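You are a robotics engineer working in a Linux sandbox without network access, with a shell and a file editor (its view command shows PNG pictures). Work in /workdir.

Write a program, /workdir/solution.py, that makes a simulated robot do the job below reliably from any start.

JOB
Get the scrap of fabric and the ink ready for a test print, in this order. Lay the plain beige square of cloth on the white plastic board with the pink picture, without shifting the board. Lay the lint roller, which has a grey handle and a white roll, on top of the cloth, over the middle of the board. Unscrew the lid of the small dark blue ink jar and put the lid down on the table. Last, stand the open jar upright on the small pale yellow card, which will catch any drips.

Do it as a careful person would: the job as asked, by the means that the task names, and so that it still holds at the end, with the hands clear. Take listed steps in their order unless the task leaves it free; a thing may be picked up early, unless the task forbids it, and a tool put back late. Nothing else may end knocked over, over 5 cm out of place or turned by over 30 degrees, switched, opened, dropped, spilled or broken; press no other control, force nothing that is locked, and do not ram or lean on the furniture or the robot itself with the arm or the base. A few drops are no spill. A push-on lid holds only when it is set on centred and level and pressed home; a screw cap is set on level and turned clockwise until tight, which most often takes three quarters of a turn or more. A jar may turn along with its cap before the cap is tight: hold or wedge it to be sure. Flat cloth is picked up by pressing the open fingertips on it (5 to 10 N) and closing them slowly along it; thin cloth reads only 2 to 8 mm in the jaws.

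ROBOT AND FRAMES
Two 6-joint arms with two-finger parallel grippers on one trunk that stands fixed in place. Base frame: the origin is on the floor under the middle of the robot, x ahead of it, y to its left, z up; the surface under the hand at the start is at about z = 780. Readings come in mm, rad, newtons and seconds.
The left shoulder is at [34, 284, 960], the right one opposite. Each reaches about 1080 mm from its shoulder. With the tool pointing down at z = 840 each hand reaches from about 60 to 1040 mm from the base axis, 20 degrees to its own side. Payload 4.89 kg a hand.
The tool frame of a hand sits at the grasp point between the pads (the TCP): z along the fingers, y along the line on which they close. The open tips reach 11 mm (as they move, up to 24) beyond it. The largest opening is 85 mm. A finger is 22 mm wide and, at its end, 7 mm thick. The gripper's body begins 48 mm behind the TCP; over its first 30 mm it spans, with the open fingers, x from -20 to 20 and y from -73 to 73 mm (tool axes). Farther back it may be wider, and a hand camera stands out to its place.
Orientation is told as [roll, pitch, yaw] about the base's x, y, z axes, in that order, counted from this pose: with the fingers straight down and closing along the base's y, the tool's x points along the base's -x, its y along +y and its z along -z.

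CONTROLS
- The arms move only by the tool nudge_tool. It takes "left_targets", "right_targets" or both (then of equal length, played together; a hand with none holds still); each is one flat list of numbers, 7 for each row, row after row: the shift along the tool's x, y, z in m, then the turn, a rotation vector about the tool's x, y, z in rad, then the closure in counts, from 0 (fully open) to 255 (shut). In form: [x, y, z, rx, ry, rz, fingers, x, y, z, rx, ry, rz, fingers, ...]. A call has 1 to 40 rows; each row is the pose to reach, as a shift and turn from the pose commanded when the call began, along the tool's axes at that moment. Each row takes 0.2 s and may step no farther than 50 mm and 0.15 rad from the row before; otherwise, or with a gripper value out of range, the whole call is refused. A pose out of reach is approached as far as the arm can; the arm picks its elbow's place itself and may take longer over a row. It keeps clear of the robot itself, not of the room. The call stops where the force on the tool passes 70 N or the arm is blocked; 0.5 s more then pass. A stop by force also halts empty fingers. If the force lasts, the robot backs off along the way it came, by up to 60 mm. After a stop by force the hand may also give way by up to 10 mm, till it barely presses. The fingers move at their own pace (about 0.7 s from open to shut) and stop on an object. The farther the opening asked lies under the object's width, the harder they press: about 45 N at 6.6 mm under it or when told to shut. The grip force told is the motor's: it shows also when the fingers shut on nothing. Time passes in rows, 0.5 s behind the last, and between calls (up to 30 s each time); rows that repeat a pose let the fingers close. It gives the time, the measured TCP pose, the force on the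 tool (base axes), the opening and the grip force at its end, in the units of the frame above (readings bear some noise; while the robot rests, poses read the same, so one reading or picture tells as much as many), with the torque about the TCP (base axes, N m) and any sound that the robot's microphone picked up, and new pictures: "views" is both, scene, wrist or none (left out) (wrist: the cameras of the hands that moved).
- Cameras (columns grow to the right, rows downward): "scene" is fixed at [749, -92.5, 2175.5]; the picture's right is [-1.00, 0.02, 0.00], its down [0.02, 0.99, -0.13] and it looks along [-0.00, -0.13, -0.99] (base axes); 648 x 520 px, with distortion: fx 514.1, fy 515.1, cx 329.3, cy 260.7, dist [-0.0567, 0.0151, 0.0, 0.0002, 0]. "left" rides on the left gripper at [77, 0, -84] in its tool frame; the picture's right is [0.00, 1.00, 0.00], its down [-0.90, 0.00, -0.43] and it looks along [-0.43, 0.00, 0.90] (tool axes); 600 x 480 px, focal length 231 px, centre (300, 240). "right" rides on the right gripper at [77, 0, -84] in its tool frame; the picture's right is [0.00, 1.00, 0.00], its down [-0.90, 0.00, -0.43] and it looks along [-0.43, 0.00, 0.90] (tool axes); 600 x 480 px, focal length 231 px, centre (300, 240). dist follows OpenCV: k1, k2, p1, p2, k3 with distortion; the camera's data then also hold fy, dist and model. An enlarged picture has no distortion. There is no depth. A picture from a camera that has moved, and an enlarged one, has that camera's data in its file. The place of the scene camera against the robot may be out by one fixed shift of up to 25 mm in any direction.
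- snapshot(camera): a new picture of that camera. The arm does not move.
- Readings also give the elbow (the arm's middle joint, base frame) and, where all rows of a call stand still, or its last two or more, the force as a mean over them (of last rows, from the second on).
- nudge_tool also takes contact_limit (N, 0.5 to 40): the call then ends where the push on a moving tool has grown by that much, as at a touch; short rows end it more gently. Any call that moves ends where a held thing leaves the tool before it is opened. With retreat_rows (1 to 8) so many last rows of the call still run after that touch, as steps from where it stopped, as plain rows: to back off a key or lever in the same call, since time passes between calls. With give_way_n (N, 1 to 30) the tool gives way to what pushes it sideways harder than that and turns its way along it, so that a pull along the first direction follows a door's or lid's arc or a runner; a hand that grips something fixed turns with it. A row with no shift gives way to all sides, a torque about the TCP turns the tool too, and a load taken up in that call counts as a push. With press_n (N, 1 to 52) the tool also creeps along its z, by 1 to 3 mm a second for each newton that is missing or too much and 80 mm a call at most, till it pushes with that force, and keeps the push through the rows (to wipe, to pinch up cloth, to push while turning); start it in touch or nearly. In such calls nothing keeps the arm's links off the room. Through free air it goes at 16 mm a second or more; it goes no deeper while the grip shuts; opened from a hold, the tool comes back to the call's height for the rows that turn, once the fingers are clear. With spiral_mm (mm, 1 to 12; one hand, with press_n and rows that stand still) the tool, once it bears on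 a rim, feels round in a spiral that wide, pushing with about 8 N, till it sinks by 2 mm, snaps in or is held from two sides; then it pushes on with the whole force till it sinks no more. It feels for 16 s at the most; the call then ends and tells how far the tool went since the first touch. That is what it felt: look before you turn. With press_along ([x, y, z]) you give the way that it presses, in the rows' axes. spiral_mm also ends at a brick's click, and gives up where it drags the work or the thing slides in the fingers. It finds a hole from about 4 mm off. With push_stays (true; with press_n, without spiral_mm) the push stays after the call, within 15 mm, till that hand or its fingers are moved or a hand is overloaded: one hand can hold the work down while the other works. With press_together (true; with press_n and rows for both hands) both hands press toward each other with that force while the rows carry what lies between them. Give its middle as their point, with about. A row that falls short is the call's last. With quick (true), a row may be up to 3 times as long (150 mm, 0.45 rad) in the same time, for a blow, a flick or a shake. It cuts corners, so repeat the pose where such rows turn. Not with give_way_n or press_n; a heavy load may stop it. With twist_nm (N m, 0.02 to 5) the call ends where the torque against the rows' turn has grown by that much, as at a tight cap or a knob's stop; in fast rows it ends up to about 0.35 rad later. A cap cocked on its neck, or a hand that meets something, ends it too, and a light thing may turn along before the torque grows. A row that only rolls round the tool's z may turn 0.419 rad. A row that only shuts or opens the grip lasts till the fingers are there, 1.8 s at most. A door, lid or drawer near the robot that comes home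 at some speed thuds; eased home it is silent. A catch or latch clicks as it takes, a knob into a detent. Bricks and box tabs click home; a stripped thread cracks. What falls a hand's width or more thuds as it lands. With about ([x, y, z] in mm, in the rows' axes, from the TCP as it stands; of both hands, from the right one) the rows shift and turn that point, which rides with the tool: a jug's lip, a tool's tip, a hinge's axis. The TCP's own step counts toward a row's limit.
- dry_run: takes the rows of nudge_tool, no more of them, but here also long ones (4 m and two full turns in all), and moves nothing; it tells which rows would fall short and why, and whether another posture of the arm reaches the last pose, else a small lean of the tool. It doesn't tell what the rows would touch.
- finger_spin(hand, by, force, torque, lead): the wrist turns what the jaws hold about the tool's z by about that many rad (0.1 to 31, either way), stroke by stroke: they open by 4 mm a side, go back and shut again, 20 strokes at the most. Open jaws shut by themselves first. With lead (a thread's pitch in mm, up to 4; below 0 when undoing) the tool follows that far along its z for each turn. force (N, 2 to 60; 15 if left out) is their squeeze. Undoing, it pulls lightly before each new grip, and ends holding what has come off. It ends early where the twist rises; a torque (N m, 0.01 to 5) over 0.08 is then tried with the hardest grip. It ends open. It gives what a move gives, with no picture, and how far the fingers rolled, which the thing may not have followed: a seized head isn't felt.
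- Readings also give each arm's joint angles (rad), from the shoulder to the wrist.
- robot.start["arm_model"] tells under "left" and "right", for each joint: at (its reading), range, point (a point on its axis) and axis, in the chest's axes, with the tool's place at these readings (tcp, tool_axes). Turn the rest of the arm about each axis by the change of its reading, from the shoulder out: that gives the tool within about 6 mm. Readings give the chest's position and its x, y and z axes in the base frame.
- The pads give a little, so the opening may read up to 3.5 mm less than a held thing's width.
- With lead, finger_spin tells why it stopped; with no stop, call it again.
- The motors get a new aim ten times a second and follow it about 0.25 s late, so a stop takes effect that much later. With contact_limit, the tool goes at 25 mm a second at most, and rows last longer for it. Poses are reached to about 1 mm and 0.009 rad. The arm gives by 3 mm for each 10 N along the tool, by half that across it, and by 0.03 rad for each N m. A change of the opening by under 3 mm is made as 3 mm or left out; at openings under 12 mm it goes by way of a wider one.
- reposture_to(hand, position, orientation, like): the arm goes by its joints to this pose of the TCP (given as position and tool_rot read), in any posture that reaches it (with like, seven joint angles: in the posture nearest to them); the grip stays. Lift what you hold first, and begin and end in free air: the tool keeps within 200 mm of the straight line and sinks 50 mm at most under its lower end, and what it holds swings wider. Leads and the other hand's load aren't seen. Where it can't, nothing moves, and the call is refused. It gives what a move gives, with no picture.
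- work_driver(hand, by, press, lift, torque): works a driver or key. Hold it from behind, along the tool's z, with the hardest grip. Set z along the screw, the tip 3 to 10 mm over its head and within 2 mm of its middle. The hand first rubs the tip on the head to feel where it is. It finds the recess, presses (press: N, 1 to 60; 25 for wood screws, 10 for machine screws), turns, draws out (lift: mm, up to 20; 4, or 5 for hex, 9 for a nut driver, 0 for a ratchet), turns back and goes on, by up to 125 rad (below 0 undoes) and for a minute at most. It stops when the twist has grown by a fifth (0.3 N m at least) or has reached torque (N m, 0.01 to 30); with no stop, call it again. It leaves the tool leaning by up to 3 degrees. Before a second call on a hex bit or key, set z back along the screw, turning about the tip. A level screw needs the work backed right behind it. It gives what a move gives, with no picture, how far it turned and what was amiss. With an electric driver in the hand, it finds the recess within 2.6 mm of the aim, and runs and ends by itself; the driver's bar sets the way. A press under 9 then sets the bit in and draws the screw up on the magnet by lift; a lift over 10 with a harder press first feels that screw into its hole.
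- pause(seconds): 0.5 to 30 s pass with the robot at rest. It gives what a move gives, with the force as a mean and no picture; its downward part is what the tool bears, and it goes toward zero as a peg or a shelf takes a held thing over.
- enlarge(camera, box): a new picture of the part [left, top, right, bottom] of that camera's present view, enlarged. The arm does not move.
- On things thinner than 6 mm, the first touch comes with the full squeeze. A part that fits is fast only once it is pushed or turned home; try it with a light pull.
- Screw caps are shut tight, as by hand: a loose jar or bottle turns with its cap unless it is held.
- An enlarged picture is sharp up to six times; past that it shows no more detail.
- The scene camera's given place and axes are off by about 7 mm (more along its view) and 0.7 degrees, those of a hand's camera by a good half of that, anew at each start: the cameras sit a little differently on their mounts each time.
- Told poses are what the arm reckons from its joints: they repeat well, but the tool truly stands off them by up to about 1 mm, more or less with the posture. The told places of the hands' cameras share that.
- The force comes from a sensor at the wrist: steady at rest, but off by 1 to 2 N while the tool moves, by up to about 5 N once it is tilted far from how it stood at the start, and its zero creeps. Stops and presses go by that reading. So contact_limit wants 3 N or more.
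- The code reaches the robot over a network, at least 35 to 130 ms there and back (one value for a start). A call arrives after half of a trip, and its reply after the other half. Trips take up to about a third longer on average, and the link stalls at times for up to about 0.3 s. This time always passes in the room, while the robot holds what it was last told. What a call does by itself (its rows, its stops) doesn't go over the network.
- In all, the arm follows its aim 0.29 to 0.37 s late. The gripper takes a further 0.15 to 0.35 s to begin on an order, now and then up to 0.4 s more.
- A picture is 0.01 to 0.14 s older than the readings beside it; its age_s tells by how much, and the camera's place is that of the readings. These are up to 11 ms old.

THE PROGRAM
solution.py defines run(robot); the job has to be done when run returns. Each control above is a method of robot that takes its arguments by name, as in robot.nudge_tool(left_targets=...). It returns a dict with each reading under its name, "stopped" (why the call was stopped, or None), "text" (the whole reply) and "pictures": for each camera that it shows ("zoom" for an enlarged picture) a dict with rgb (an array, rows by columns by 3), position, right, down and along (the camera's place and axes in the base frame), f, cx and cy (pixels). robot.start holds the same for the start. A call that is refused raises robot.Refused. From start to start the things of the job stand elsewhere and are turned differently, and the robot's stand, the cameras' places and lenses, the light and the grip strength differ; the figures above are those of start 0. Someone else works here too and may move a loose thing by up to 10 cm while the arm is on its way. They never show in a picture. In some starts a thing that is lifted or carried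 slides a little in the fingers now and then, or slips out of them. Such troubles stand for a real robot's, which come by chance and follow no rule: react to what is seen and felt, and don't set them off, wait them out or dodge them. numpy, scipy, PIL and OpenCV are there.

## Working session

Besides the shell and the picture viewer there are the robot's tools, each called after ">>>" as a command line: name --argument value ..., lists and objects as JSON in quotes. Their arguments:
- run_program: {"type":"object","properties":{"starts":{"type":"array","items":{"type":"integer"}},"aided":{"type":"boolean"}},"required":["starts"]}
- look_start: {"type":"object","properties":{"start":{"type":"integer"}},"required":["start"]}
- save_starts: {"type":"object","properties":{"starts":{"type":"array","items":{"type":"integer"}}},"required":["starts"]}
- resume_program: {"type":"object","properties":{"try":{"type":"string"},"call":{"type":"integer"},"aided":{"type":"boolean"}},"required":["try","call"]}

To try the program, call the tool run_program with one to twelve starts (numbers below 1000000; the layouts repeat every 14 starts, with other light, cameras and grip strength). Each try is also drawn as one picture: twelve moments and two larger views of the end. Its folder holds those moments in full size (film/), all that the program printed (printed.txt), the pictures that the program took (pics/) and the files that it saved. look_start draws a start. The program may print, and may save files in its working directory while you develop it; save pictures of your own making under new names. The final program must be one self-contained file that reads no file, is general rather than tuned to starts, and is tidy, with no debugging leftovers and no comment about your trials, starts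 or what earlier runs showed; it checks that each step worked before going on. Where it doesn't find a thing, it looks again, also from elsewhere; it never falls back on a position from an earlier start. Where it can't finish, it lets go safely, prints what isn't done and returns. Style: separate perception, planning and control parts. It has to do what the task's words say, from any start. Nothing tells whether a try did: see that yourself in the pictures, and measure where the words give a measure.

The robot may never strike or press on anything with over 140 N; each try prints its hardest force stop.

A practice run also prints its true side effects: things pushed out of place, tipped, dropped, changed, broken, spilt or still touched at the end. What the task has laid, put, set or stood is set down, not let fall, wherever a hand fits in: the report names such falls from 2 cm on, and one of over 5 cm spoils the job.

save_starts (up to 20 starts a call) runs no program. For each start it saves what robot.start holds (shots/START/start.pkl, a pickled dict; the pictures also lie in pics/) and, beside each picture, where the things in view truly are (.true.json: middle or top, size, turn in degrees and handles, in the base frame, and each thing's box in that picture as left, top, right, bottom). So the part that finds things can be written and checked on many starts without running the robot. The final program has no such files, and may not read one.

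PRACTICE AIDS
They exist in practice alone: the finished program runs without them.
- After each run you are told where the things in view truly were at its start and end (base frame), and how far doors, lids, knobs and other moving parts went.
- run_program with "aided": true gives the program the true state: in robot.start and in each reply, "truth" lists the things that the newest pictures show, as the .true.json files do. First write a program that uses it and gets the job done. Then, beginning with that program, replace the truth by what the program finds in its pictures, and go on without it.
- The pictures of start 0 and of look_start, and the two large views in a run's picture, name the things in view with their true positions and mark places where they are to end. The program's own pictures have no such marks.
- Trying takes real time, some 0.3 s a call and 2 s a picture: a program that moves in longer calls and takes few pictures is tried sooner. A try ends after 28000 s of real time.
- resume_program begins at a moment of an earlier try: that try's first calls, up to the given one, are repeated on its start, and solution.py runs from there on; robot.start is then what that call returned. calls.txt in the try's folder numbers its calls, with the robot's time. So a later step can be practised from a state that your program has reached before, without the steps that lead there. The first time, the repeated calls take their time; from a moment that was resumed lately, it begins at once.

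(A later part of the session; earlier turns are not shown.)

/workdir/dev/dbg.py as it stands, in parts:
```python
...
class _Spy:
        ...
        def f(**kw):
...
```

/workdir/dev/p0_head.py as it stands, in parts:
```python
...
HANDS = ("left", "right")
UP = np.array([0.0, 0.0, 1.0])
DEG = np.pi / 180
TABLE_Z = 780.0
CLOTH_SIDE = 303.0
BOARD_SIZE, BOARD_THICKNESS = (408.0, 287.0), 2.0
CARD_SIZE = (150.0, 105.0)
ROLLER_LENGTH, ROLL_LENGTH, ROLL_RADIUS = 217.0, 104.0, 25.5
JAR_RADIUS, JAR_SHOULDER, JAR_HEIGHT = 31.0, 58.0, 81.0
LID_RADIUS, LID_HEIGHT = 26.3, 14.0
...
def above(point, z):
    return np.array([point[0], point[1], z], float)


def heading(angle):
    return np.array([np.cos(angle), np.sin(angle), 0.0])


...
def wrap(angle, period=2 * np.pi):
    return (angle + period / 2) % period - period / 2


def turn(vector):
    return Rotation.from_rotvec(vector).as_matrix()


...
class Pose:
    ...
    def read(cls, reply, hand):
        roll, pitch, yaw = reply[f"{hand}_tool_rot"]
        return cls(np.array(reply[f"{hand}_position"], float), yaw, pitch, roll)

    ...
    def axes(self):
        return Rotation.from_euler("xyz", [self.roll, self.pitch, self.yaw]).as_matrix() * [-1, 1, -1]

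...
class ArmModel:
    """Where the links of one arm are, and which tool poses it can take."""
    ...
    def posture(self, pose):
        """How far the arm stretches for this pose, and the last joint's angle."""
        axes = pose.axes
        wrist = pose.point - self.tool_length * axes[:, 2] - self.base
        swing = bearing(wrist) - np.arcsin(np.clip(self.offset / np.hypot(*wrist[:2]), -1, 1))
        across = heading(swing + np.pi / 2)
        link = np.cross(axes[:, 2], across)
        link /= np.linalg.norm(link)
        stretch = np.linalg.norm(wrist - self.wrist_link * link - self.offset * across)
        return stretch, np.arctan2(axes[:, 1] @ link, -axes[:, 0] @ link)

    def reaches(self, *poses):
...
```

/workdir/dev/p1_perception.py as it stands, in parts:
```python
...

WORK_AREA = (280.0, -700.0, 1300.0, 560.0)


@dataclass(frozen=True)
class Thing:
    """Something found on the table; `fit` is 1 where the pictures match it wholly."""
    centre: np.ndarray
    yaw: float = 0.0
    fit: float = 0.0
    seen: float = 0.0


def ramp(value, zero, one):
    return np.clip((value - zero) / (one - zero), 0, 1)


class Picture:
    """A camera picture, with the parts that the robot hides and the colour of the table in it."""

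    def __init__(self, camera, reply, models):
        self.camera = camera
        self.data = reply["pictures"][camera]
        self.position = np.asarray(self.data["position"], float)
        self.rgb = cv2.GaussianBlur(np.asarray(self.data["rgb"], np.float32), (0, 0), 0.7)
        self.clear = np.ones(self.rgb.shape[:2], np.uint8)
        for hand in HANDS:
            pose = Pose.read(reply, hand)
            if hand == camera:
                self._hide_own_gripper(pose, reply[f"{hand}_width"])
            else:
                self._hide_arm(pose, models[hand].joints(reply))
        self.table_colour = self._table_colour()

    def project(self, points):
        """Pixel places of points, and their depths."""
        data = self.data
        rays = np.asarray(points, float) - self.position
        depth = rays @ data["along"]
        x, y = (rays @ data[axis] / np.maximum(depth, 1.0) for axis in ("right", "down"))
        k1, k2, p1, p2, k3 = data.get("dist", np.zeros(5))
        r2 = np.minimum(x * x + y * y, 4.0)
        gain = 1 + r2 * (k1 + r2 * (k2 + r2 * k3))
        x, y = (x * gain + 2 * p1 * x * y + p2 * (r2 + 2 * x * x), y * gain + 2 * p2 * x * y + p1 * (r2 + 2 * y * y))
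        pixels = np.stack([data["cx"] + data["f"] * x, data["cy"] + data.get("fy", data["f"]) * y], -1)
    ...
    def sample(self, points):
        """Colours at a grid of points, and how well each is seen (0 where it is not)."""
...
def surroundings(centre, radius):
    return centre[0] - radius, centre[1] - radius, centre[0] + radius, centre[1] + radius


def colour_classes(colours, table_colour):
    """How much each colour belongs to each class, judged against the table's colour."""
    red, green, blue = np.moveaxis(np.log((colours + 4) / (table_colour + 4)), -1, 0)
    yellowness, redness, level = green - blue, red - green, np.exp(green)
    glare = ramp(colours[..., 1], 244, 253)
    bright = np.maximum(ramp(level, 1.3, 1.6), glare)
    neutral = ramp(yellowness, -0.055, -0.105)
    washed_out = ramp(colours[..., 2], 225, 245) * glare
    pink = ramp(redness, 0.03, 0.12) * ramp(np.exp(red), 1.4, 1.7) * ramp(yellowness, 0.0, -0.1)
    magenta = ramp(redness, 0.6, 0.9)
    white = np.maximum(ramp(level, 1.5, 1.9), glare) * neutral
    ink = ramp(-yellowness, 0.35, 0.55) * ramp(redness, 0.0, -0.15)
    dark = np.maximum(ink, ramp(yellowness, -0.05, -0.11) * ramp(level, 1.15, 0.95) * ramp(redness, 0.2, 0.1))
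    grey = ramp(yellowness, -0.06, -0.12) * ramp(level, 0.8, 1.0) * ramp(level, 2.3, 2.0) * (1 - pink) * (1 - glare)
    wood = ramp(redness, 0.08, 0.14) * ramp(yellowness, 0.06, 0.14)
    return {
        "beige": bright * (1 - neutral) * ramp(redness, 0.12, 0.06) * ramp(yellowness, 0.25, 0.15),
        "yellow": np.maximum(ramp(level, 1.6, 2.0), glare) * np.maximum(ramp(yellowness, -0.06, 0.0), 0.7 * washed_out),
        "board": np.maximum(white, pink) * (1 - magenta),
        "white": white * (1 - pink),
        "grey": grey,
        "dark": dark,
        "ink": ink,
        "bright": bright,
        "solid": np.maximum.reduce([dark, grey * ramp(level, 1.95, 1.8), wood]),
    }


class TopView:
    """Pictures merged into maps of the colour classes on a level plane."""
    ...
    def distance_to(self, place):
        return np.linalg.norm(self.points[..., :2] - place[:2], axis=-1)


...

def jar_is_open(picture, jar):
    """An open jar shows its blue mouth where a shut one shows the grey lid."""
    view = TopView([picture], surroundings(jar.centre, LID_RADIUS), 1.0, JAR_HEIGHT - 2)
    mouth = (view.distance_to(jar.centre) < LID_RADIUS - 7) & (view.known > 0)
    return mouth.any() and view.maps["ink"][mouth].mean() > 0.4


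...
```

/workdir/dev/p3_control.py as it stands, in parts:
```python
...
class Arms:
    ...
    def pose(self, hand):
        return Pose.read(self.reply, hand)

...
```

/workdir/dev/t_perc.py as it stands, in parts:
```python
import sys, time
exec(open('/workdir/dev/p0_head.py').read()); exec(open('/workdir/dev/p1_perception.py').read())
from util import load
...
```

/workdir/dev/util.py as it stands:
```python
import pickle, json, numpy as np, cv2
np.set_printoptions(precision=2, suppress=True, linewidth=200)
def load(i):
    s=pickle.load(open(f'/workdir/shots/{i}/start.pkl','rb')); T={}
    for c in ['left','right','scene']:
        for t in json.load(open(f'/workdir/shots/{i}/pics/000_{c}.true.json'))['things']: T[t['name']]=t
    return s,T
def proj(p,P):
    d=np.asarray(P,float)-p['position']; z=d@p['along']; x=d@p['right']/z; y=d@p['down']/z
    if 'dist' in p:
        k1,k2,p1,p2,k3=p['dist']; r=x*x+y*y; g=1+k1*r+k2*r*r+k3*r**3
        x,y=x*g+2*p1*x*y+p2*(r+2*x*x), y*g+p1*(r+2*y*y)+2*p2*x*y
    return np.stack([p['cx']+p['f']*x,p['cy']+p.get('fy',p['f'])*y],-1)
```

View /workdir/tmp/m.png

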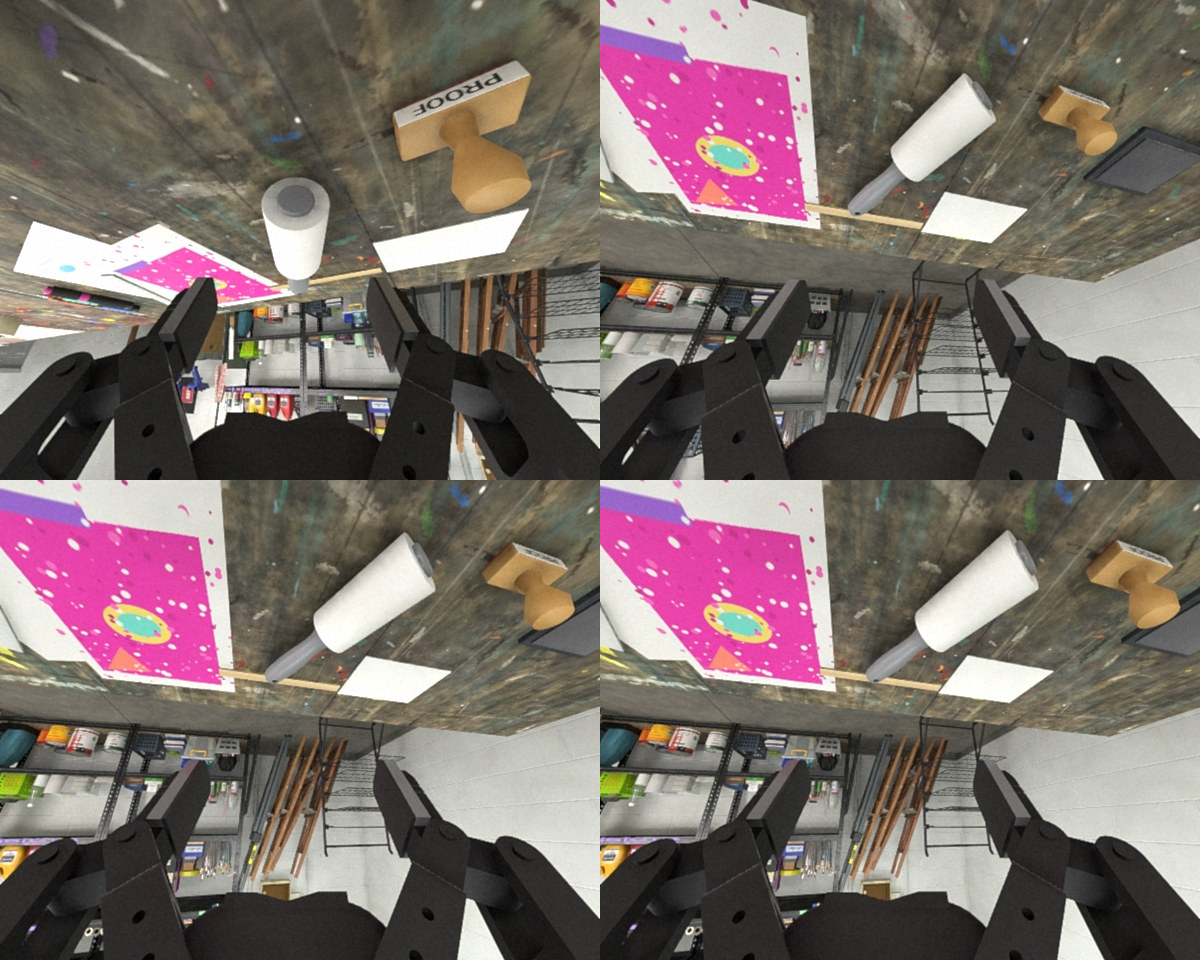

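```bash
cd /workdir/dev && cat e3.py xlib.py t_plan.py t_eval.py; cat ../runs/004_start0/printed.txt | cut -c1-260 | tail -20; sed -n 11,30p ../runs/010_start3/log.txt | sed "s/\['[^]]*joints allow.*//" | cut -c1-400
```

```text
def run(robot):
    x = X(robot); H = ('left', 'right')
    x.w = {h: 0 for h in H}
    a1 = np.radians(13); n1 = np.array([np.cos(a1), np.sin(a1), 0]); B = np.array([565, -284, 0.]); u = np.array([-n1[1], n1[0], 0])
    def cl(tag):
        t = x.truth['calico square']; print(tag, [[round((np.array(c) - B) @ n1), round((np.array(c) - B) @ u), c[2]] for c in t['own_corners']], t['top_z'], t['lies_open'], x.truth['plastic board']['centre'], x.truth['plastic board']['yaw'])
    span = 242.5
    def tracks(path):
        tr = {'left': [], 'right': []}
        for s, z, w in path:
            m = B + s * n1 + [0, 0, z]
            tr['left'].append((m + u * span / 2, down(a1 + np.pi / 2), w)); tr['right'].append((m - u * span / 2, down(a1 - np.pi / 2), w))
        return tr
    def seg(a, b, n): return [np.array(a) + (np.array(b) - a) * k / n for k in range(1, n + 1)]
    x.play(tracks(seg([18, 889, 0], [104, 835, 0], 7) + seg([104, 835, 0], [98, 812, 0], 5)), views='wrist'); x.show('lay'); cl('lay')
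    x.play(tracks(seg([98, 812, 0], [98, 807, 0], 2) + seg([98, 807, 0], [123, 805, 50], 8)), views='wrist'); x.show('open'); cl('open')
    x.go(**{h: (x.pose(h)[0] + [0, 0, 150], None, 50) for h in H}, step=20, views='wrist'); cl('away')
import numpy as np, cv2, time
from scipy.spatial.transform import Rotation as Rot
np.set_printoptions(precision=1, suppress=True, linewidth=160)
R0 = np.diag([-1., 1., -1.])
def rz(a): return Rot.from_euler('z', a).as_matrix()
def down(yaw): return rz(yaw) @ R0
def counts(w): return float(np.clip(255 * (1 - w / 85.), 0, 255))
class X:
    def __init__(s, robot):
        s.r = robot; s.last = robot.start; s.truth = {}
        s.w = {h: (85. if robot.start[h+'_gripper_force'] < 5 and robot.start[h+'_width'] > 80 else 0. if robot.start[h+'_gripper_force'] >= 5 else robot.start[h+'_width']) for h in ('left', 'right')}
        s.take(robot.start)
    def take(s, rep):
        if 'left_position' in rep: s.last = rep
        t = rep.get('truth')
        if t:
            if isinstance(t, dict): t = t.get('things', t)
            for q in t: s.truth[q['name']] = q
        return rep
    def pose(s, h):
        return np.array(s.last[h + '_position']), Rot.from_euler('xyz', s.last[h + '_tool_rot']).as_matrix() @ R0
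    def show(s, tag, hands=('left', 'right')):
        L = s.last
        print(f"[{tag}] t={L['clock']} stop={L['stopped']}")
        for h in hands:
            print('   ', h, L[h + '_position'], L[h + '_tool_rot'], 'F', L[h + '_ft_force'], 'T', L[h + '_torque'], 'w', L[h + '_width'], 'g', L[h + '_gripper_force'])
    def rows(s, h, poses):
        p0, Q0 = s.pose(h); out = []
        for p, Q, w in poses:
            out += list(Q0.T @ (p - p0) / 1000) + list(Rot.from_matrix(Q0.T @ Q).as_rotvec()) + [counts(w)]
        return [float(v) for v in out]
    def play(s, tracks, **kw):
        n = len(next(iter(tracks.values())))
        for i in range(0, n, 40):
            a = {h + '_targets': s.rows(h, t[i:i + 40]) for h, t in tracks.items()}
            rep = s.take(s.r.nudge_tool(**a, **kw))
            for h, t in tracks.items(): s.w[h] = t[i:i + 40][-1][2]
            if rep['stopped']: break
        return rep
    def line(s, h, p, Q, w, n, start=None):
        p0, Q0 = start or s.pose(h)
        p = p0 if p is None else np.array(p, float); Q = Q0 if Q is None else Q
        rv = Rot.from_matrix(Q0.T @ Q).as_rotvec()
        return [(p0 + (p - p0) * k / n, Q0 @ Rot.from_rotvec(rv * k / n).as_matrix(), s.w[h] if w is None else w) for k in range(1, n + 1)]
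    def go(s, step=35., turn=.12, hold=0, **kw):
        goals = {h: kw.pop(h) for h in ('left', 'right') if h in kw}
        n = 1
        for h, (p, Q, w) in goals.items():
            p0, Q0 = s.pose(h)
            if p is not None: n = max(n, int(np.ceil(np.linalg.norm(np.array(p) - p0) / step)))
            if Q is not None: n = max(n, int(np.ceil(Rot.from_matrix(Q0.T @ Q).magnitude() / turn)))
        tr = {h: s.line(h, *g, n) for h, g in goals.items()}
        tr = {h: t + [t[-1]] * hold for h, t in tr.items()}
        return s.play(tr, **kw)
    def jaws(s, n=1, **kw):
        goals = {h: kw.pop(h) for h in ('left', 'right') if h in kw}
        return s.play({h: [(*s.pose(h), s.w[h] + (w - s.w[h]) * k / n) for k in range(1, n + 1)] for h, w in goals.items()}, **kw)
    def snap(s, cam): return s.take(s.r.snapshot(camera=cam))
def side(az, tilt):
    z = np.array([np.cos(az) * np.cos(tilt), np.sin(az) * np.cos(tilt), -np.sin(tilt)])
    xx = np.array([np.cos(az) * np.sin(tilt), np.sin(az) * np.sin(tilt), np.cos(tilt)])
    return np.column_stack([xx, np.cross(z, xx), z])
exec(open('/workdir/dev/full.py').read())
from util import load
import time
for i in range(14):
    s,T=load(i); M={h:ArmModel(s,h) for h in HANDS}
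    th=lambda n,dy=0: Thing(above(T[n]['centre'],0),np.radians(T[n].get('yaw',-1)+dy))
    t0=time.time(); none=np.zeros((0,2))
    p=plan_pinch(M,th('calico square')); b=th('plastic board',90); l=plan_laying(M,b,p.span)
    r=plan_roller(M,th('lint roller'),b.centre,none)
    W=th('calico square').centre+[30,-30,0]
    j=plan_upright(M,th('ink jar').centre,W,JAR_GRIP_Z,none,HOLDER_YAW-np.pi/2); k=plan_upright(M,W,th('swatch card').centre,JAR_GRIP_Z,none)
    d=lambda *a: np.degrees(a).round().astype(int).tolist()
    print(i,'pinch',d(p.facing,*p.leans),'lay',d(l.facing,*l.leans),(l.middle-b.centre).round()[:2],'roller',r.hand,round((r.pick.point-th('lint roller').centre)@heading(th('lint roller').yaw)),d(r.pick.yaw,r.pick.pitch,r.pick.roll,r.place.yaw),'jar',j.hand,d(j.pick.yaw,j.pick.pitch),'card',k.hand,d(k.pick.yaw,k.pick.pitch,k.place.yaw),'hold',M['left'].reaches(holder_pose(W)),round(time.time()-t0,1))
from t_perc import *
res={}
def rec(k,i,f,t,yaw=None,per=None):
    e=f.centre[:2]-np.array(t['centre'][:2]); dy=0 if per is None else np.degrees(wrap(f.yaw-np.radians(yaw),per))
    res.setdefault(k,[]).append((i,*e,np.hypot(*e),dy,f.fit,f.seen))
t0=time.time()
for i in range(int(sys.argv[1]),60,int(sys.argv[2])):
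    s,T=load(i); P=pics(s); sc=P['scene']
    if 'calico square' in T:
        c=np.array(T['calico square']['corners']); T['calico square']['centre']=c.mean(0)
        rec('cloth',i,fit_shape([sc],SHAPES["cloth"]),T['calico square'],-1,np.pi/2)
        rec('cloth_w',i,fit_shape([P['left'],P['right']],SHAPES["cloth"],c.mean(0)),T['calico square'],-1,np.pi/2)
    t=T['plastic board']; rec('board',i,fit_shape([sc],SHAPES["board"]),t,t['yaw']+90,np.pi); rec('board_w',i,fit_shape([P['right']],SHAPES["board"],np.array(t['centre'])),t,t['yaw']+90,np.pi)
    t=T['swatch card']; rec('card',i,fit_shape([sc],SHAPES["card"]),t,t['yaw'],np.pi)
    t=T['lint roller']; rec('roller',i,fit_shape([sc],SHAPES["roller"]),t,t['yaw'],2*np.pi)
    t=T['ink jar']; rec('jar',i,fit_jar(sc),t)
print((time.time()-t0)/60)
for k,v in res.items():
    v=np.array(v); print(k,'err pct50/90/max',np.percentile(v[:,3],[50,90,100]),'mean',np.median(v[:,1:3],0),'yaw',np.percentile(abs(v[:,4]),[50,100]),'fit',np.percentile(v[:,5],[0,10,50]),'seen',np.percentile(v[:,6],[0,50]))
    bad=v[v[:,3]>(12 if k.endswith('_w') else 55)]
    if len(bad): print(bad)
[lay] t=38.6 stop=None
    left [633.0, -143.9, 811.8] [-0.002, 0.002, 1.796] F [0.3, -0.1, 0.6] T [-0.04, 0.02, -0.03] w 2.3 g 44.8
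    right [687.7, -380.4, 812.8] [0.004, -0.005, -1.346] F [0.3, 0.6, 0.4] T [-0.05, 0.03, 0.0] w 2.6 g 5.3
lay [[-139, 158, 781.0], [-140, -144, 782.0], [116, -150, 782.0], [117, 151, 782.0]] 806.0 0.9 [565.0, -284.0, 781.0] -77.0
[open] t=41.4 stop=None
    left [657.3, -137.3, 804.7] [0.003, -0.005, 1.801] F [-0.4, 0.2, 0.3] T [-0.04, -0.05, 0.0] w 50.2 g 0.0
    right [711.9, -374.8, 804.8] [-0.002, 0.0, -1.347] F [-0.1, 0.2, 1.2] T [-0.08, 0.04, 0.0] w 50.5 g 0.3
open [[-140, 158, 782.0], [-142, -144, 782.0], [160, -150, 783.0], [154, 150, 782.0]] 793.0 1.0 [565.0, -284.0, 781.0] -77.0
away [[-140, 158, 782.0], [-142, -144, 782.0], [161, -149, 782.0], [154, 150, 782.0]] 793.0 1.0 [565.0, -284.0, 781.0] -77.0
5 t=16.9 look_at/park/travel  |r [401.0, -680.5, 1018.6] rpy[0, 0, 0] F[-0.2, 0.4, -0.2] w85.2 g0.1 ["right joints allow a turn about the tool's z of: [4.014, -2.094]"]
6 t=19.8 _close_look/look_at/travel  |l [571.5, 254.9, 1163.8] rpy[0, 0, -18] F[0.1, 1.5, 0.5] w85.2 g0.0 ["left joints allow a turn about the tool's z of: [2.793, -3.316]"]
7 snap left look_at/take/picture
      find cloth ['left'] ([549.0, 261.0], -2.4, 0.86, 1.0) ('TRUE', [551.0, 259.0, 781.0], None, None, 1.0)
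8 t=25.7 lay_cloth/pinch_cloth/travel  |l [659.1, 376.2, 901.3] rpy[0, 0, -93] F[0.6, 0.3, 0.7] w50.4 g0.1 |r [654.0, 135.7, 902.9] rpy[0, 0, -93] F[-0.5, -0.1, 0.7] w50.4 g0.1 ["left joints allow a turn about the tool's z of: [1.222, -4.712]", "right joints allow a turn about the tool's z of: [0.698, -5.236]"]
9 snap left confirm/take/picture
10 snap right confirm/take/picture
      find cloth ['left', 'right'] ([546.5, 260.5], 86.6, 0.9, 0.94) ('TRUE', [551.0, 259.0, 781.0], None, None, 1.0)
11 t=28.1 _run_code/lay_cloth/pinch_cloth  |l [656.1, 378.2, 832.1] rpy[0, 0, -92] F[0.9, 0.7, 0.8] w50.4 g0.0 |r [647.2, 140.5, 831.4] rpy[0, 0, -92] F[0.0, -0.3, 0.7] w50.4 g0.0 ["left joints allow a turn about the tool's z of: [1.222, -4.712]", "right joints allow a turn about the tool's z of: [0.698, -5.236]"]
12 t=29.9 lay_cloth/pinch_cloth/reach_in {'contact_limit': 6.0} |l [656.4, 378.1, 808.0] rpy[0, 0, -92] F[1.0, 0.4, 0.8] w50.4 g0.0 |r [648.1, 139.8, 808.5] rpy[0, 0, -92] F[-0.1, 0.4, 0.5] w50.4 g0.0 ["left joints allow a turn about the tool's z of: [1.222, -4.712]", "right joints allow a turn about the tool's z of: [0.698, -5.236]"]
13 t=31.6 lay_cloth/pinch_cloth/set_jaws {'press_n': 7.0} |l [657.2, 378.3, 802.4] rpy[0, 0, -92] F[-1.0, 1.2, 7.2] w50.8 g1.4 |r [648.1, 140.0, 802.3] rpy[0, 0, -92] F[-0.9, -0.3, 7.6] w50.4 g0.9 ["left joints allow a turn about the tool's z of: [1.222, -4.712]", "right joints allow a turn about the tool's z of: [0.698, -5.236]"]
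14 t=35.9 lay_cloth/pinch_cloth/set_jaws {'press_n': 7.0} |l [657.8, 377.9, 805.6] rpy[0, 0, -92] F[1.3, -1.5, 6.9] w2.3 g52.8 |r [649.0, 141.3, 807.7] rpy[1, 0, -92] F[0.2, 0.9, 8.7] w2.0 g53.1 ["left joints allow a turn about the tool's z of: [1.222, -4.712]", "right joints allow a turn about the tool's z of: [0.698, -5.236]"]
15 t=37.3 lay_cloth/pinch_cloth/carry_cloth  |l [650.5, 378.0, 828.4] rpy[0, 0, -92] F[0.4, -1.5, 0.4] w2.3 g52.9 |r [641.8, 140.4, 827.8] rpy[0, 0, -92] F[-0.2, 2.4, -0.7] w2.0 g52.9 ["left joints allow a turn about the tool's z of: [1.222, -4.712]", "right joints allow a turn about the tool's z of: [0.698, -5.236]"]
16 t=40.6 _run_code/lay_cloth/carry_cloth  |l [540.0, 382.9, 1063.5] rpy[0, 0, -92] F[0.6, -2.5, 0.1] w2.3 g53.3 |r [531.4, 144.4, 1063.4] rpy[0, 0, -92] F[-0.5, 3.1, -0.3] w2.0 g52.9 ["left joints allow a turn about the tool's z of: [1.222, -4.712]", "right joints allow a turn about the tool's z of: [0.698, -5.236]"]
17 t=46.0 _run_code/lay_cloth/carry_cloth  |l [401.3, -48.3, 1062.6] rpy[0, 0, -91] F[0.8, -1.1, 0.9] w2.3 g53.1 |r [396.0, -285.8, 1063.3] rpy[0, 0, -91] F[-0.5, 1.8, 0.4] w2.0 g52.2 ["left joints allow a turn about the tool's z of: [2.094, -3.84]", "right joints allow a turn about the tool's z of: [1.396, -4.538]"]
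18 snap left confirm/take/picture
19 snap right confirm/take/picture
      find board ['left', 'right'] ([559.5, -158.5], -0.8, 0.6, 0.95) ('TRUE', [560.0, -162.0, 781.0], -91.0, 0, None)
20 t=51.1 _run_code/lay_cloth/carry_cloth  |l [653.1, -51.2, 835.6] rpy[0, 0, -91] F[0.6, -3.4, 0.6] w2.3 g52.9 |r [648.4, -290.5, 834.2] rpy[0, 0, -91] F[-1.0, 3.3, 0.3] w2.0 g53.1 ["left joints allow a turn about the tool's z of: [1.92, -4.014]", "right joints allow a turn about the tool's z of: [1.396, -4.538]"]
21 t=52.8 _run_code/lay_cloth/carry_cloth  |l [646.8, -52.3, 813.1] rpy[0, 0, -91] F[1.6, -3.7, 1.8] w2.3 g52.8 |r [643.2, -290.1, 812.5] rpy[0, 0, -91] F[-1.0, 3.6, 2.1] w2.0 g52.8 ["left joints allow a turn about the tool's z of: [1.92, -4.014]", "right joints allow a turn about the tool's z of: [1.396, -4.538]"]
```

```bash
cd /workdir/dev && python3 - <<'EOF'
import re
s=open('p1_perception.py').read()
a=s.index('@dataclass(frozen=True)\nclass Shape:')
b=s.index('def jar_is_open')
new='''@dataclass(frozen=True)
class Shape:
    """What a thing looks like.

    Each part is (colour class, corners of a convex body in the thing's own frame, width of a rim free of that class).
    It is matched on the level plane at `height`, and looks the same after a turn by `period` (0 if it is round).
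    """
    parts: tuple
    period: float = 0.0
    height: float = 0.0
    covered_by: str = ""

    @property
    def is_flat(self):
        return self.height < 5.0

    def outlines(self, yaw, eye):
        """The parts' outlines on the plane, as seen from `eye`, which is told from the thing's foot."""
        for _, corners, _ in self.parts:
            corners = corners @ turn(UP * yaw).T
            spread = (eye[2] - self.height) / np.maximum(eye[2] - corners[:, 2:], eye[2] / 3)
            yield cv2.convexHull((eye[:2] + (corners[:, :2] - eye[:2]) * spread).astype(np.float32))[:, 0]

    def radius(self, yaws, eye):
        return 16.0 + max(np.linalg.norm(outline, axis=1).max() for yaw in yaws for outline in self.outlines(yaw, eye))

    def stencils(self, yaw, eye, cell, radius):
        """For each part its colour class, its inside and its rim; a part hides those listed after it."""
        half = int(np.ceil(radius / cell))
        free = np.ones((2 * half + 1,) * 2, np.float32)
        for (name, _, rim), outline in zip(self.parts, self.outlines(yaw, eye)):
            corners = [np.round((outline / cell + half) * 16).astype(np.int32)]
            inside = cv2.fillPoly(np.zeros(free.shape, np.uint8), corners, 255, cv2.LINE_AA, 4)
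            around = cv2.polylines(inside.copy(), corners, True, 255, max(1, int(2 * rim / cell)), cv2.LINE_AA, 4)
            yield name, free * inside / 255, free * (around.astype(np.float32) - inside) / 255
            free = free * (255 - inside) / 255


def sheet(length, width, z):
    return np.array([(x * length / 2, y * width / 2, z) for x, y in product((-1, 1), repeat=2)])


def standing(*rings):
    """A round body from its (height, radius) rings."""
    return np.array([radius * heading(a) + z * UP for z, radius in rings for a in np.arange(0, 360, 15) * DEG])


def lying(*rings):
    """A round body on the roller's axis, from its (place along the axis, radius) rings."""
    return standing(*rings)[:, ::-1] + ROLL_RADIUS * UP


SHAPES = {
    "cloth": Shape((("beige", sheet(CLOTH_SIDE, CLOTH_SIDE, 1.0), 15.0),), np.pi / 2, 1.0),
    "board": Shape((("board", sheet(*BOARD_SIZE, BOARD_THICKNESS), 15.0),), np.pi, BOARD_THICKNESS, "beige"),
    "card": Shape((("yellow", sheet(*CARD_SIZE, 1.0), 15.0),), np.pi, 1.0, "dark"),
    "roller": Shape((("white", lying((1.0, ROLL_RADIUS), (1.0 + ROLL_LENGTH, ROLL_RADIUS)), 10.0),
                     ("grey", lying((-106.0, 9.0), (-60.0, HANDLE_RADIUS), (0.0, 10.0)), 6.0)), 2 * np.pi, ROLL_RADIUS),
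    "jar": Shape((("dark", standing((0.0, JAR_RADIUS), (JAR_SHOULDER, JAR_RADIUS), (JAR_HEIGHT, LID_RADIUS)), 12.0),),
                 0.0, JAR_HEIGHT / 2),
    "lid": Shape((("dark", standing((0.0, LID_RADIUS), (LID_HEIGHT, LID_RADIUS)), 10.0),), 0.0, LID_HEIGHT / 2),
}


def correlate(image, kernel):
    return cv2.filter2D(image, -1, kernel, borderType=cv2.BORDER_CONSTANT)


def match(pictures, shape, near, reach, cell, yaws, ruled_out=()):
    """The best place and turn of a shape within `reach` of `near`."""
    eye = pictures[0].position - above(near, TABLE_Z)
    radius = shape.radius(yaws, eye)
    view = TopView(pictures, surroundings(near, reach + radius), cell, shape.height)
    allowed = np.abs(view.points - near)[..., :2].max(axis=-1) <= reach
    for place in ruled_out:
        allowed &= view.distance_to(place) > 50.0
    cover = view.maps[shape.covered_by] if shape.covered_by else 0.0
    votes = {name: np.maximum(2 * view.maps[name] - 1, cover - 1) * view.known for name, _, _ in shape.parts}
    best = None
    for yaw in yaws:
        stencils = list(shape.stencils(yaw, eye, cell, radius))
        score = sum(correlate(votes[name], inside) - correlate(view.maps[name], rim) for name, inside, rim in stencils)
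        spot = np.unravel_index(np.argmax(np.where(allowed, score, -np.inf)), score.shape)
        if best is None or score[spot] > best[0]:
            best = score[spot], spot, yaw, sum(inside for _, inside, _ in stencils)
    score, spot, yaw, footprint = best
    seen = correlate(view.known * (1 - cover), footprint)[spot]
    return Thing(above(view.points[spot], 0.0), yaw, float(score / max(seen, 1.0)), float(seen / footprint.sum()))


def fits(pictures, shape, near, reach, ruled_out):
    """The likeliest places of a shape: each is searched for coarsely, then refined with its outline from there."""
    size = max(np.linalg.norm(corners[:, :2], axis=1).max() for _, corners, _ in shape.parts)
    cell = float(np.clip(size / 30, 2.0 if reach < 200 else 4.0, 6.0))
    ruled_out = list(ruled_out)

    def turns(middle, spread, step):
        return middle + np.arange(-spread, spread + 1e-3, step) if shape.period else [0.0]

    for _ in range(1 if shape.is_flat else 3):
        thing = match(pictures, shape, near, reach, cell, turns(0.0, shape.period / 2, 5 * DEG), ruled_out)
        ruled_out.append(thing.centre)
        if not shape.is_flat:
            thing = match(pictures, shape, thing.centre, 30.0, cell, turns(thing.yaw, 20 * DEG, 4 * DEG))
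        yield match(pictures, shape, thing.centre, 3 * cell, cell / 3, turns(thing.yaw, 4 * DEG, 0.8 * DEG))


def find(name, pictures, near=TABLE_MIDDLE, reach=TABLE_REACH, ruled_out=()):
    """The named thing as these pictures show it, or None."""
    shape = SHAPES[name]
    groups = [pictures] if shape.is_flat else [[picture] for picture in pictures]
    least_seen = 0.12 if name == "board" else 0.3
    things = [thing for group in groups for thing in fits(group, shape, near, reach, ruled_out)
              if thing.fit > 0.5 and thing.seen > least_seen]
    return max(things, key=lambda thing: thing.fit * np.sqrt(thing.seen), default=None)


'''
s=s[:a]+new+s[b:]
s=s.replace("WORK_AREA = (280.0, -700.0, 1300.0, 560.0)\n","TABLE_MIDDLE, TABLE_REACH = np.array([800.0, -70.0, 0.0]), 560.0\nWORK_AREA = (280.0, -700.0, 1300.0, 560.0)\n")
open('p1_perception.py','w').write(s)
s=open('p0_head.py').read()
s=s.replace("ROLLER_LENGTH, ROLL_LENGTH, ROLL_RADIUS = 217.0, 104.0, 25.5","ROLLER_LENGTH, ROLL_LENGTH, ROLL_RADIUS, HANDLE_RADIUS = 217.0, 104.0, 25.5, 12.5")
s=s.replace("""        return stretch, np.arctan2(axes[:, 1] @ link, -axes[:, 0] @ link)
""","""        upright_roll = swing - pose.yaw
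        return stretch, upright_roll + wrap(np.arctan2(axes[:, 1] @ link, -axes[:, 0] @ link) - upright_roll)
""")
open('p0_head.py','w').write(s)
EOF
cat t_perc.py
cat > t_run.py <<'EOF'
exec(open('/workdir/dev/p0_head.py').read()+open('/workdir/dev/p1_perception.py').read())
import pickle,sys,time
np.set_printoptions(precision=2, suppress=True, linewidth=200)
def run_pics(run):
    am,pics=pickle.load(open(f'/workdir/runs/{run}/pics.pkl','rb')); out={}
    for n,c,rep in pics:
        rep['pictures'][c]['rgb']=cv2.imdecode(rep['pictures'][c]['rgb'],1)
        M={h:ArmModel({**rep,'arm_model':am},h) for h in HANDS}
        out[n]=(c,rep,M)
    class L(dict):
        def __missing__(s,n): s[n]=Picture(*out[n]); return s[n]
    l=L(); l.all=out; return l
def show(t): return t and (t.centre[:2].round(1).tolist(), round(float(np.degrees(t.yaw)), 1), round(t.fit, 2), round(t.seen, 2))
def panels(pics,near,r,names,cell=1.5,height=0):
    v=TopView(pics,surroundings(near,r),cell,height)
    col=sum(p.sample(v.points)[0]*(p.sample(v.points)[1]>0)[...,None] for p in pics[:1])
    ims=[col[...,::-1].astype(np.uint8)]+[cv2.cvtColor((v.maps[n]*255*v.known+60*(1-v.known)).astype(np.uint8),cv2.COLOR_GRAY2BGR) for n in names]
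    return np.hstack(ims)
EOF
cat > /tmp/a.py <<'EOF'
exec(open('/workdir/dev/t_run.py').read())
P=run_pics('010_start3')
for n in (2,33,35,41,43,45,51,53,59,61):
    t0=time.time(); print(n,show(find('roller',[P[n]],np.array([1072,-136,0.]),130.)),round(time.time()-t0,1))
for k in ('cloth','board','roller','jar','card'):
    t0=time.time(); print(k,show(find(k,[P[2]])),round(time.time()-t0,1))
B=np.array([560,-162,0.])
im=np.vstack([panels([P[18],P[19]],B,270,['board','beige','bright']),panels([P[29]],B,270,['board','beige','bright']),panels([P[43]],np.array([1072,-136,0.]),180,['white','grey','dark'],1.0,25)])
cv2.imwrite('/workdir/tmp/m.png',im)
EOF
python3 /tmp/a.py
```

```text
import sys, time
exec(open('/workdir/dev/p0_head.py').read()); exec(open('/workdir/dev/p1_perception.py').read())
from util import load
def pics(s):
    M={h:ArmModel(s,h) for h in HANDS}
    return {c:Picture(c,s,M) for c in s['pictures']}
def panel(p,height=0):
    v=TopView([p],WORK_AREA,3.,height); col,q=p.sample(v.points)
    a=(col/p.table_colour*90).clip(0,255)*(0.3+0.7*(q>0))[...,None]
    m=v.maps
    b=np.dstack([m['beige'],m['yellow'],m['board']])*255
    c=np.dstack([m['dark'],m['grey'],m['white']])*255
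    return np.vstack([a,b,c]).astype(np.uint8)
if __name__=='__main__':
    cols=[]
    for a in sys.argv[1:]:
        i,c=a.split(':'); s,T=load(int(i)); p=pics(s)[c]; print(a,p.table_colour); cols.append(panel(p))
    M=ArmModel(s,'left'); print(M.offset,M.length,M.wrist_link,M.tool_length,M.posture(Pose.read(s,'left')),s['left_joint angles'])
    cv2.imwrite('/workdir/tmp/m.png',np.hstack(cols)[...,::-1])
2 ([1069.1, -128.1], 155.0, 0.76, 1.0) 2.6
33 ([1069.2, -141.2], 152.6, 0.8, 1.0) 2.7
35 ([1106.1, -160.8], 152.6, 0.7, 0.64) 5.6
41 ([1063.6, -138.3], 153.4, 0.83, 0.84) 3.7
43 ([1069.3, -141.1], 152.4, 0.81, 1.0) 3.3
45 ([1109.8, -163.0], 152.6, 0.73, 0.59) 4.1
51 ([1069.4, -139.8], 151.6, 0.79, 1.0) 3.4
53 ([1108.2, -162.2], 152.6, 0.74, 0.59) 5.8
59 ([1069.4, -141.0], 151.6, 0.78, 1.0) 2.8
61 ([1061.8, -137.8], 152.4, 0.57, 0.95) 3.3
cloth ([545.5, 263.5], -1.6, 0.92, 1.0) 0.3
board ([557.2, -158.8], -0.0, 0.94, 1.0) 0.4
roller ([1068.6, -128.1], 155.0, 0.75, 1.0) 9.1
jar ([761.5, 75.5], 0.0, 0.76, 1.0) 0.1
card ([819.6, 228.2], 60.8, 0.92, 1.0) 0.7
```

View /workdir/tmp/m.png

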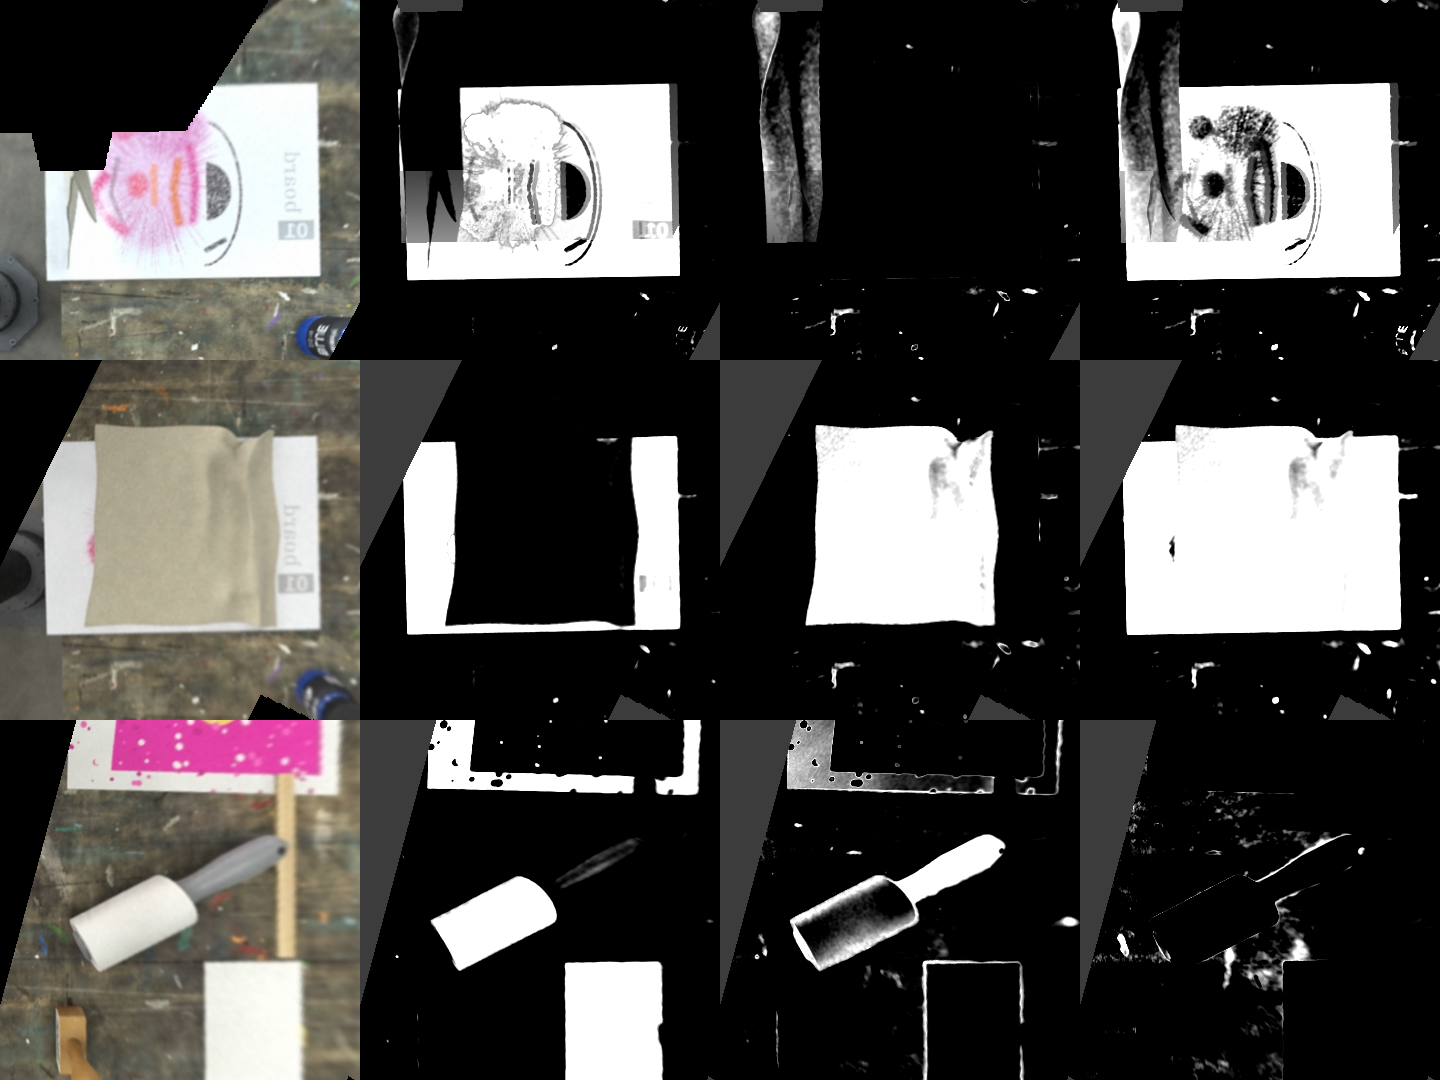

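```bash
cd /workdir/dev && python3 - <<'EOF'
s=open('p1_perception.py').read()
s=s.replace('''        "white": white * (1 - pink),
''','''        "white": np.maximum(white * (1 - pink), 0.5 * grey),
''')
s=s.replace('''        yield match(pictures, shape, thing.centre, 3 * cell, cell / 3, turns(thing.yaw, 4 * DEG, 0.8 * DEG))
''','''        thing = match(pictures, shape, thing.centre, 3 * cell, cell / 3, turns(thing.yaw, 4 * DEG, 0.8 * DEG))
        yield thing
        if thing.fit * thing.seen > 0.7:
            return
''')
open('p1_perception.py','w').write(s)
EOF
python3 /tmp/a.py
cat > t_eval.py <<'EOF'
from t_perc import *
res={}
def rec(k,i,f,t,yaw=None,per=None):
    if f is None: print('MISS',k,i); return
    e=f.centre[:2]-np.array(t['centre'][:2]); dy=0 if per is None else np.degrees(wrap(f.yaw-np.radians(yaw),per))
    res.setdefault(k,[]).append((i,*e,np.hypot(*e),dy,f.fit,f.seen))
t0=time.time()
for i in range(int(sys.argv[1]),60,int(sys.argv[2])):
    s,T=load(i); P=pics(s); sc=P['scene']
    t=T['lint roller']; rec('roller',i,find('roller',[sc]),t,t['yaw'],2*np.pi)
    t=T['ink jar']; rec('jar',i,find('jar',[sc]),t)
    t=T['swatch card']; rec('card',i,find('card',[sc]),t,t['yaw'],np.pi)
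    t=T['plastic board']; rec('board',i,find('board',[sc]),t,t['yaw']+90,np.pi)
    if 'calico square' in T: t=T['calico square']; rec('cloth',i,find('cloth',[sc]),t,-1,np.pi/2)
print((time.time()-t0)/60)
for k,v in res.items():
    v=np.array(v); print(k,'err pct50/90/max',np.percentile(v[:,3],[50,90,100]),'mean',np.median(v[:,1:3],0),'yaw',np.percentile(abs(v[:,4]),[50,100]),'fit',np.percentile(v[:,5],[0,10,50]),'seen',np.percentile(v[:,6],[0,50]))
    bad=v[v[:,3]>55]
    if len(bad): print(bad)
EOF
(OMP_NUM_THREADS=1 python3 t_eval.py 0 2 > /tmp/e0.txt &  OMP_NUM_THREADS=1 python3 t_eval.py 1 2 > /tmp/e1.txt; wait); cat /tmp/e0.txt /tmp/e1.txt
```

```text
2 ([1067.9, -128.1], 153.4, 0.75, 1.0) 1.2
33 ([1068.0, -140.0], 152.6, 0.82, 1.0) 1.1
35 ([1081.2, -148.4], 152.6, 0.62, 0.77) 4.0
41 ([1066.1, -139.5], 151.8, 0.8, 0.87) 3.3
43 ([1066.9, -139.9], 152.4, 0.83, 1.0) 1.2
45 ([1075.8, -145.4], 152.6, 0.61, 0.77) 6.7
51 ([1068.2, -139.8], 152.4, 0.81, 1.0) 1.2
53 ([1089.3, -152.3], 152.6, 0.67, 0.69) 6.9
59 ([1068.1, -141.1], 152.4, 0.8, 1.0) 1.2
61 ([1063.3, -138.7], 152.4, 0.67, 0.95) 4.0
cloth ([545.5, 263.5], -1.6, 0.92, 1.0) 0.3
board ([557.2, -158.8], -0.0, 0.94, 1.0) 0.5
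roller ([1068.6, -128.1], 153.4, 0.75, 1.0) 3.4
jar ([761.5, 75.5], 0.0, 0.76, 1.0) 0.1
card ([819.6, 228.2], 60.8, 0.92, 1.0) 0.8
4.120317912101745
roller err pct50/90/max [16.59 23.79 38.26] mean [-1.03 -3.41] yaw [0.4 1.6] fit [0.65 0.67 0.72] seen [0.86 1.  ]
jar err pct50/90/max [14.15 22.34 28.8 ] mean [-0.81 -3.35] yaw [0. 0.] fit [0.74 0.74 0.8 ] seen [0.61 1.  ]
card err pct50/90/max [14.95 23.3  33.18] mean [-1.77  2.23] yaw [0.6 2.2] fit [0.81 0.88 0.92] seen [0.53 1.  ]
board err pct50/90/max [14.64 20.7  35.94] mean [-3.83 -2.83] yaw [0.4 1.2] fit [0.88 0.9  0.92] seen [0.25 0.74]
cloth err pct50/90/max [14.71 24.43 37.59] mean [-5.51  0.49] yaw [1.4 2.4] fit [0.88 0.9  0.92] seen [0.33 0.81]
MISS board 1
3.6213497320810952
roller err pct50/90/max [ 17.55  31.13 285.66] mean [-2.8   2.72] yaw [  0.8 107.6] fit [0.68 0.71 0.74] seen [0.57 1.  ]
[[  11.   -186.63    4.04  186.67  106.8     0.73    0.6 ]
 [  49.   -131.78 -253.45  285.66  107.6     0.71    0.69]]
jar err pct50/90/max [13.11 24.38 30.95] mean [-0.39  0.5 ] yaw [0. 0.] fit [0.7  0.75 0.79] seen [1. 1.]
card err pct50/90/max [15.2  27.09 43.85] mean [-2.27  5.4 ] yaw [0.2 1.2] fit [0.78 0.88 0.92] seen [0.44 1.  ]
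cloth err pct50/90/max [16.63 29.98 46.18] mean [-5.51  2.49] yaw [1.4 2.4] fit [0.87 0.89 0.92] seen [0.33 0.85]
board err pct50/90/max [13.9  27.41 34.85] mean [-3.83  1.17] yaw [0.4 1. ] fit [0.88 0.91 0.93] seen [0.15 0.79]
```

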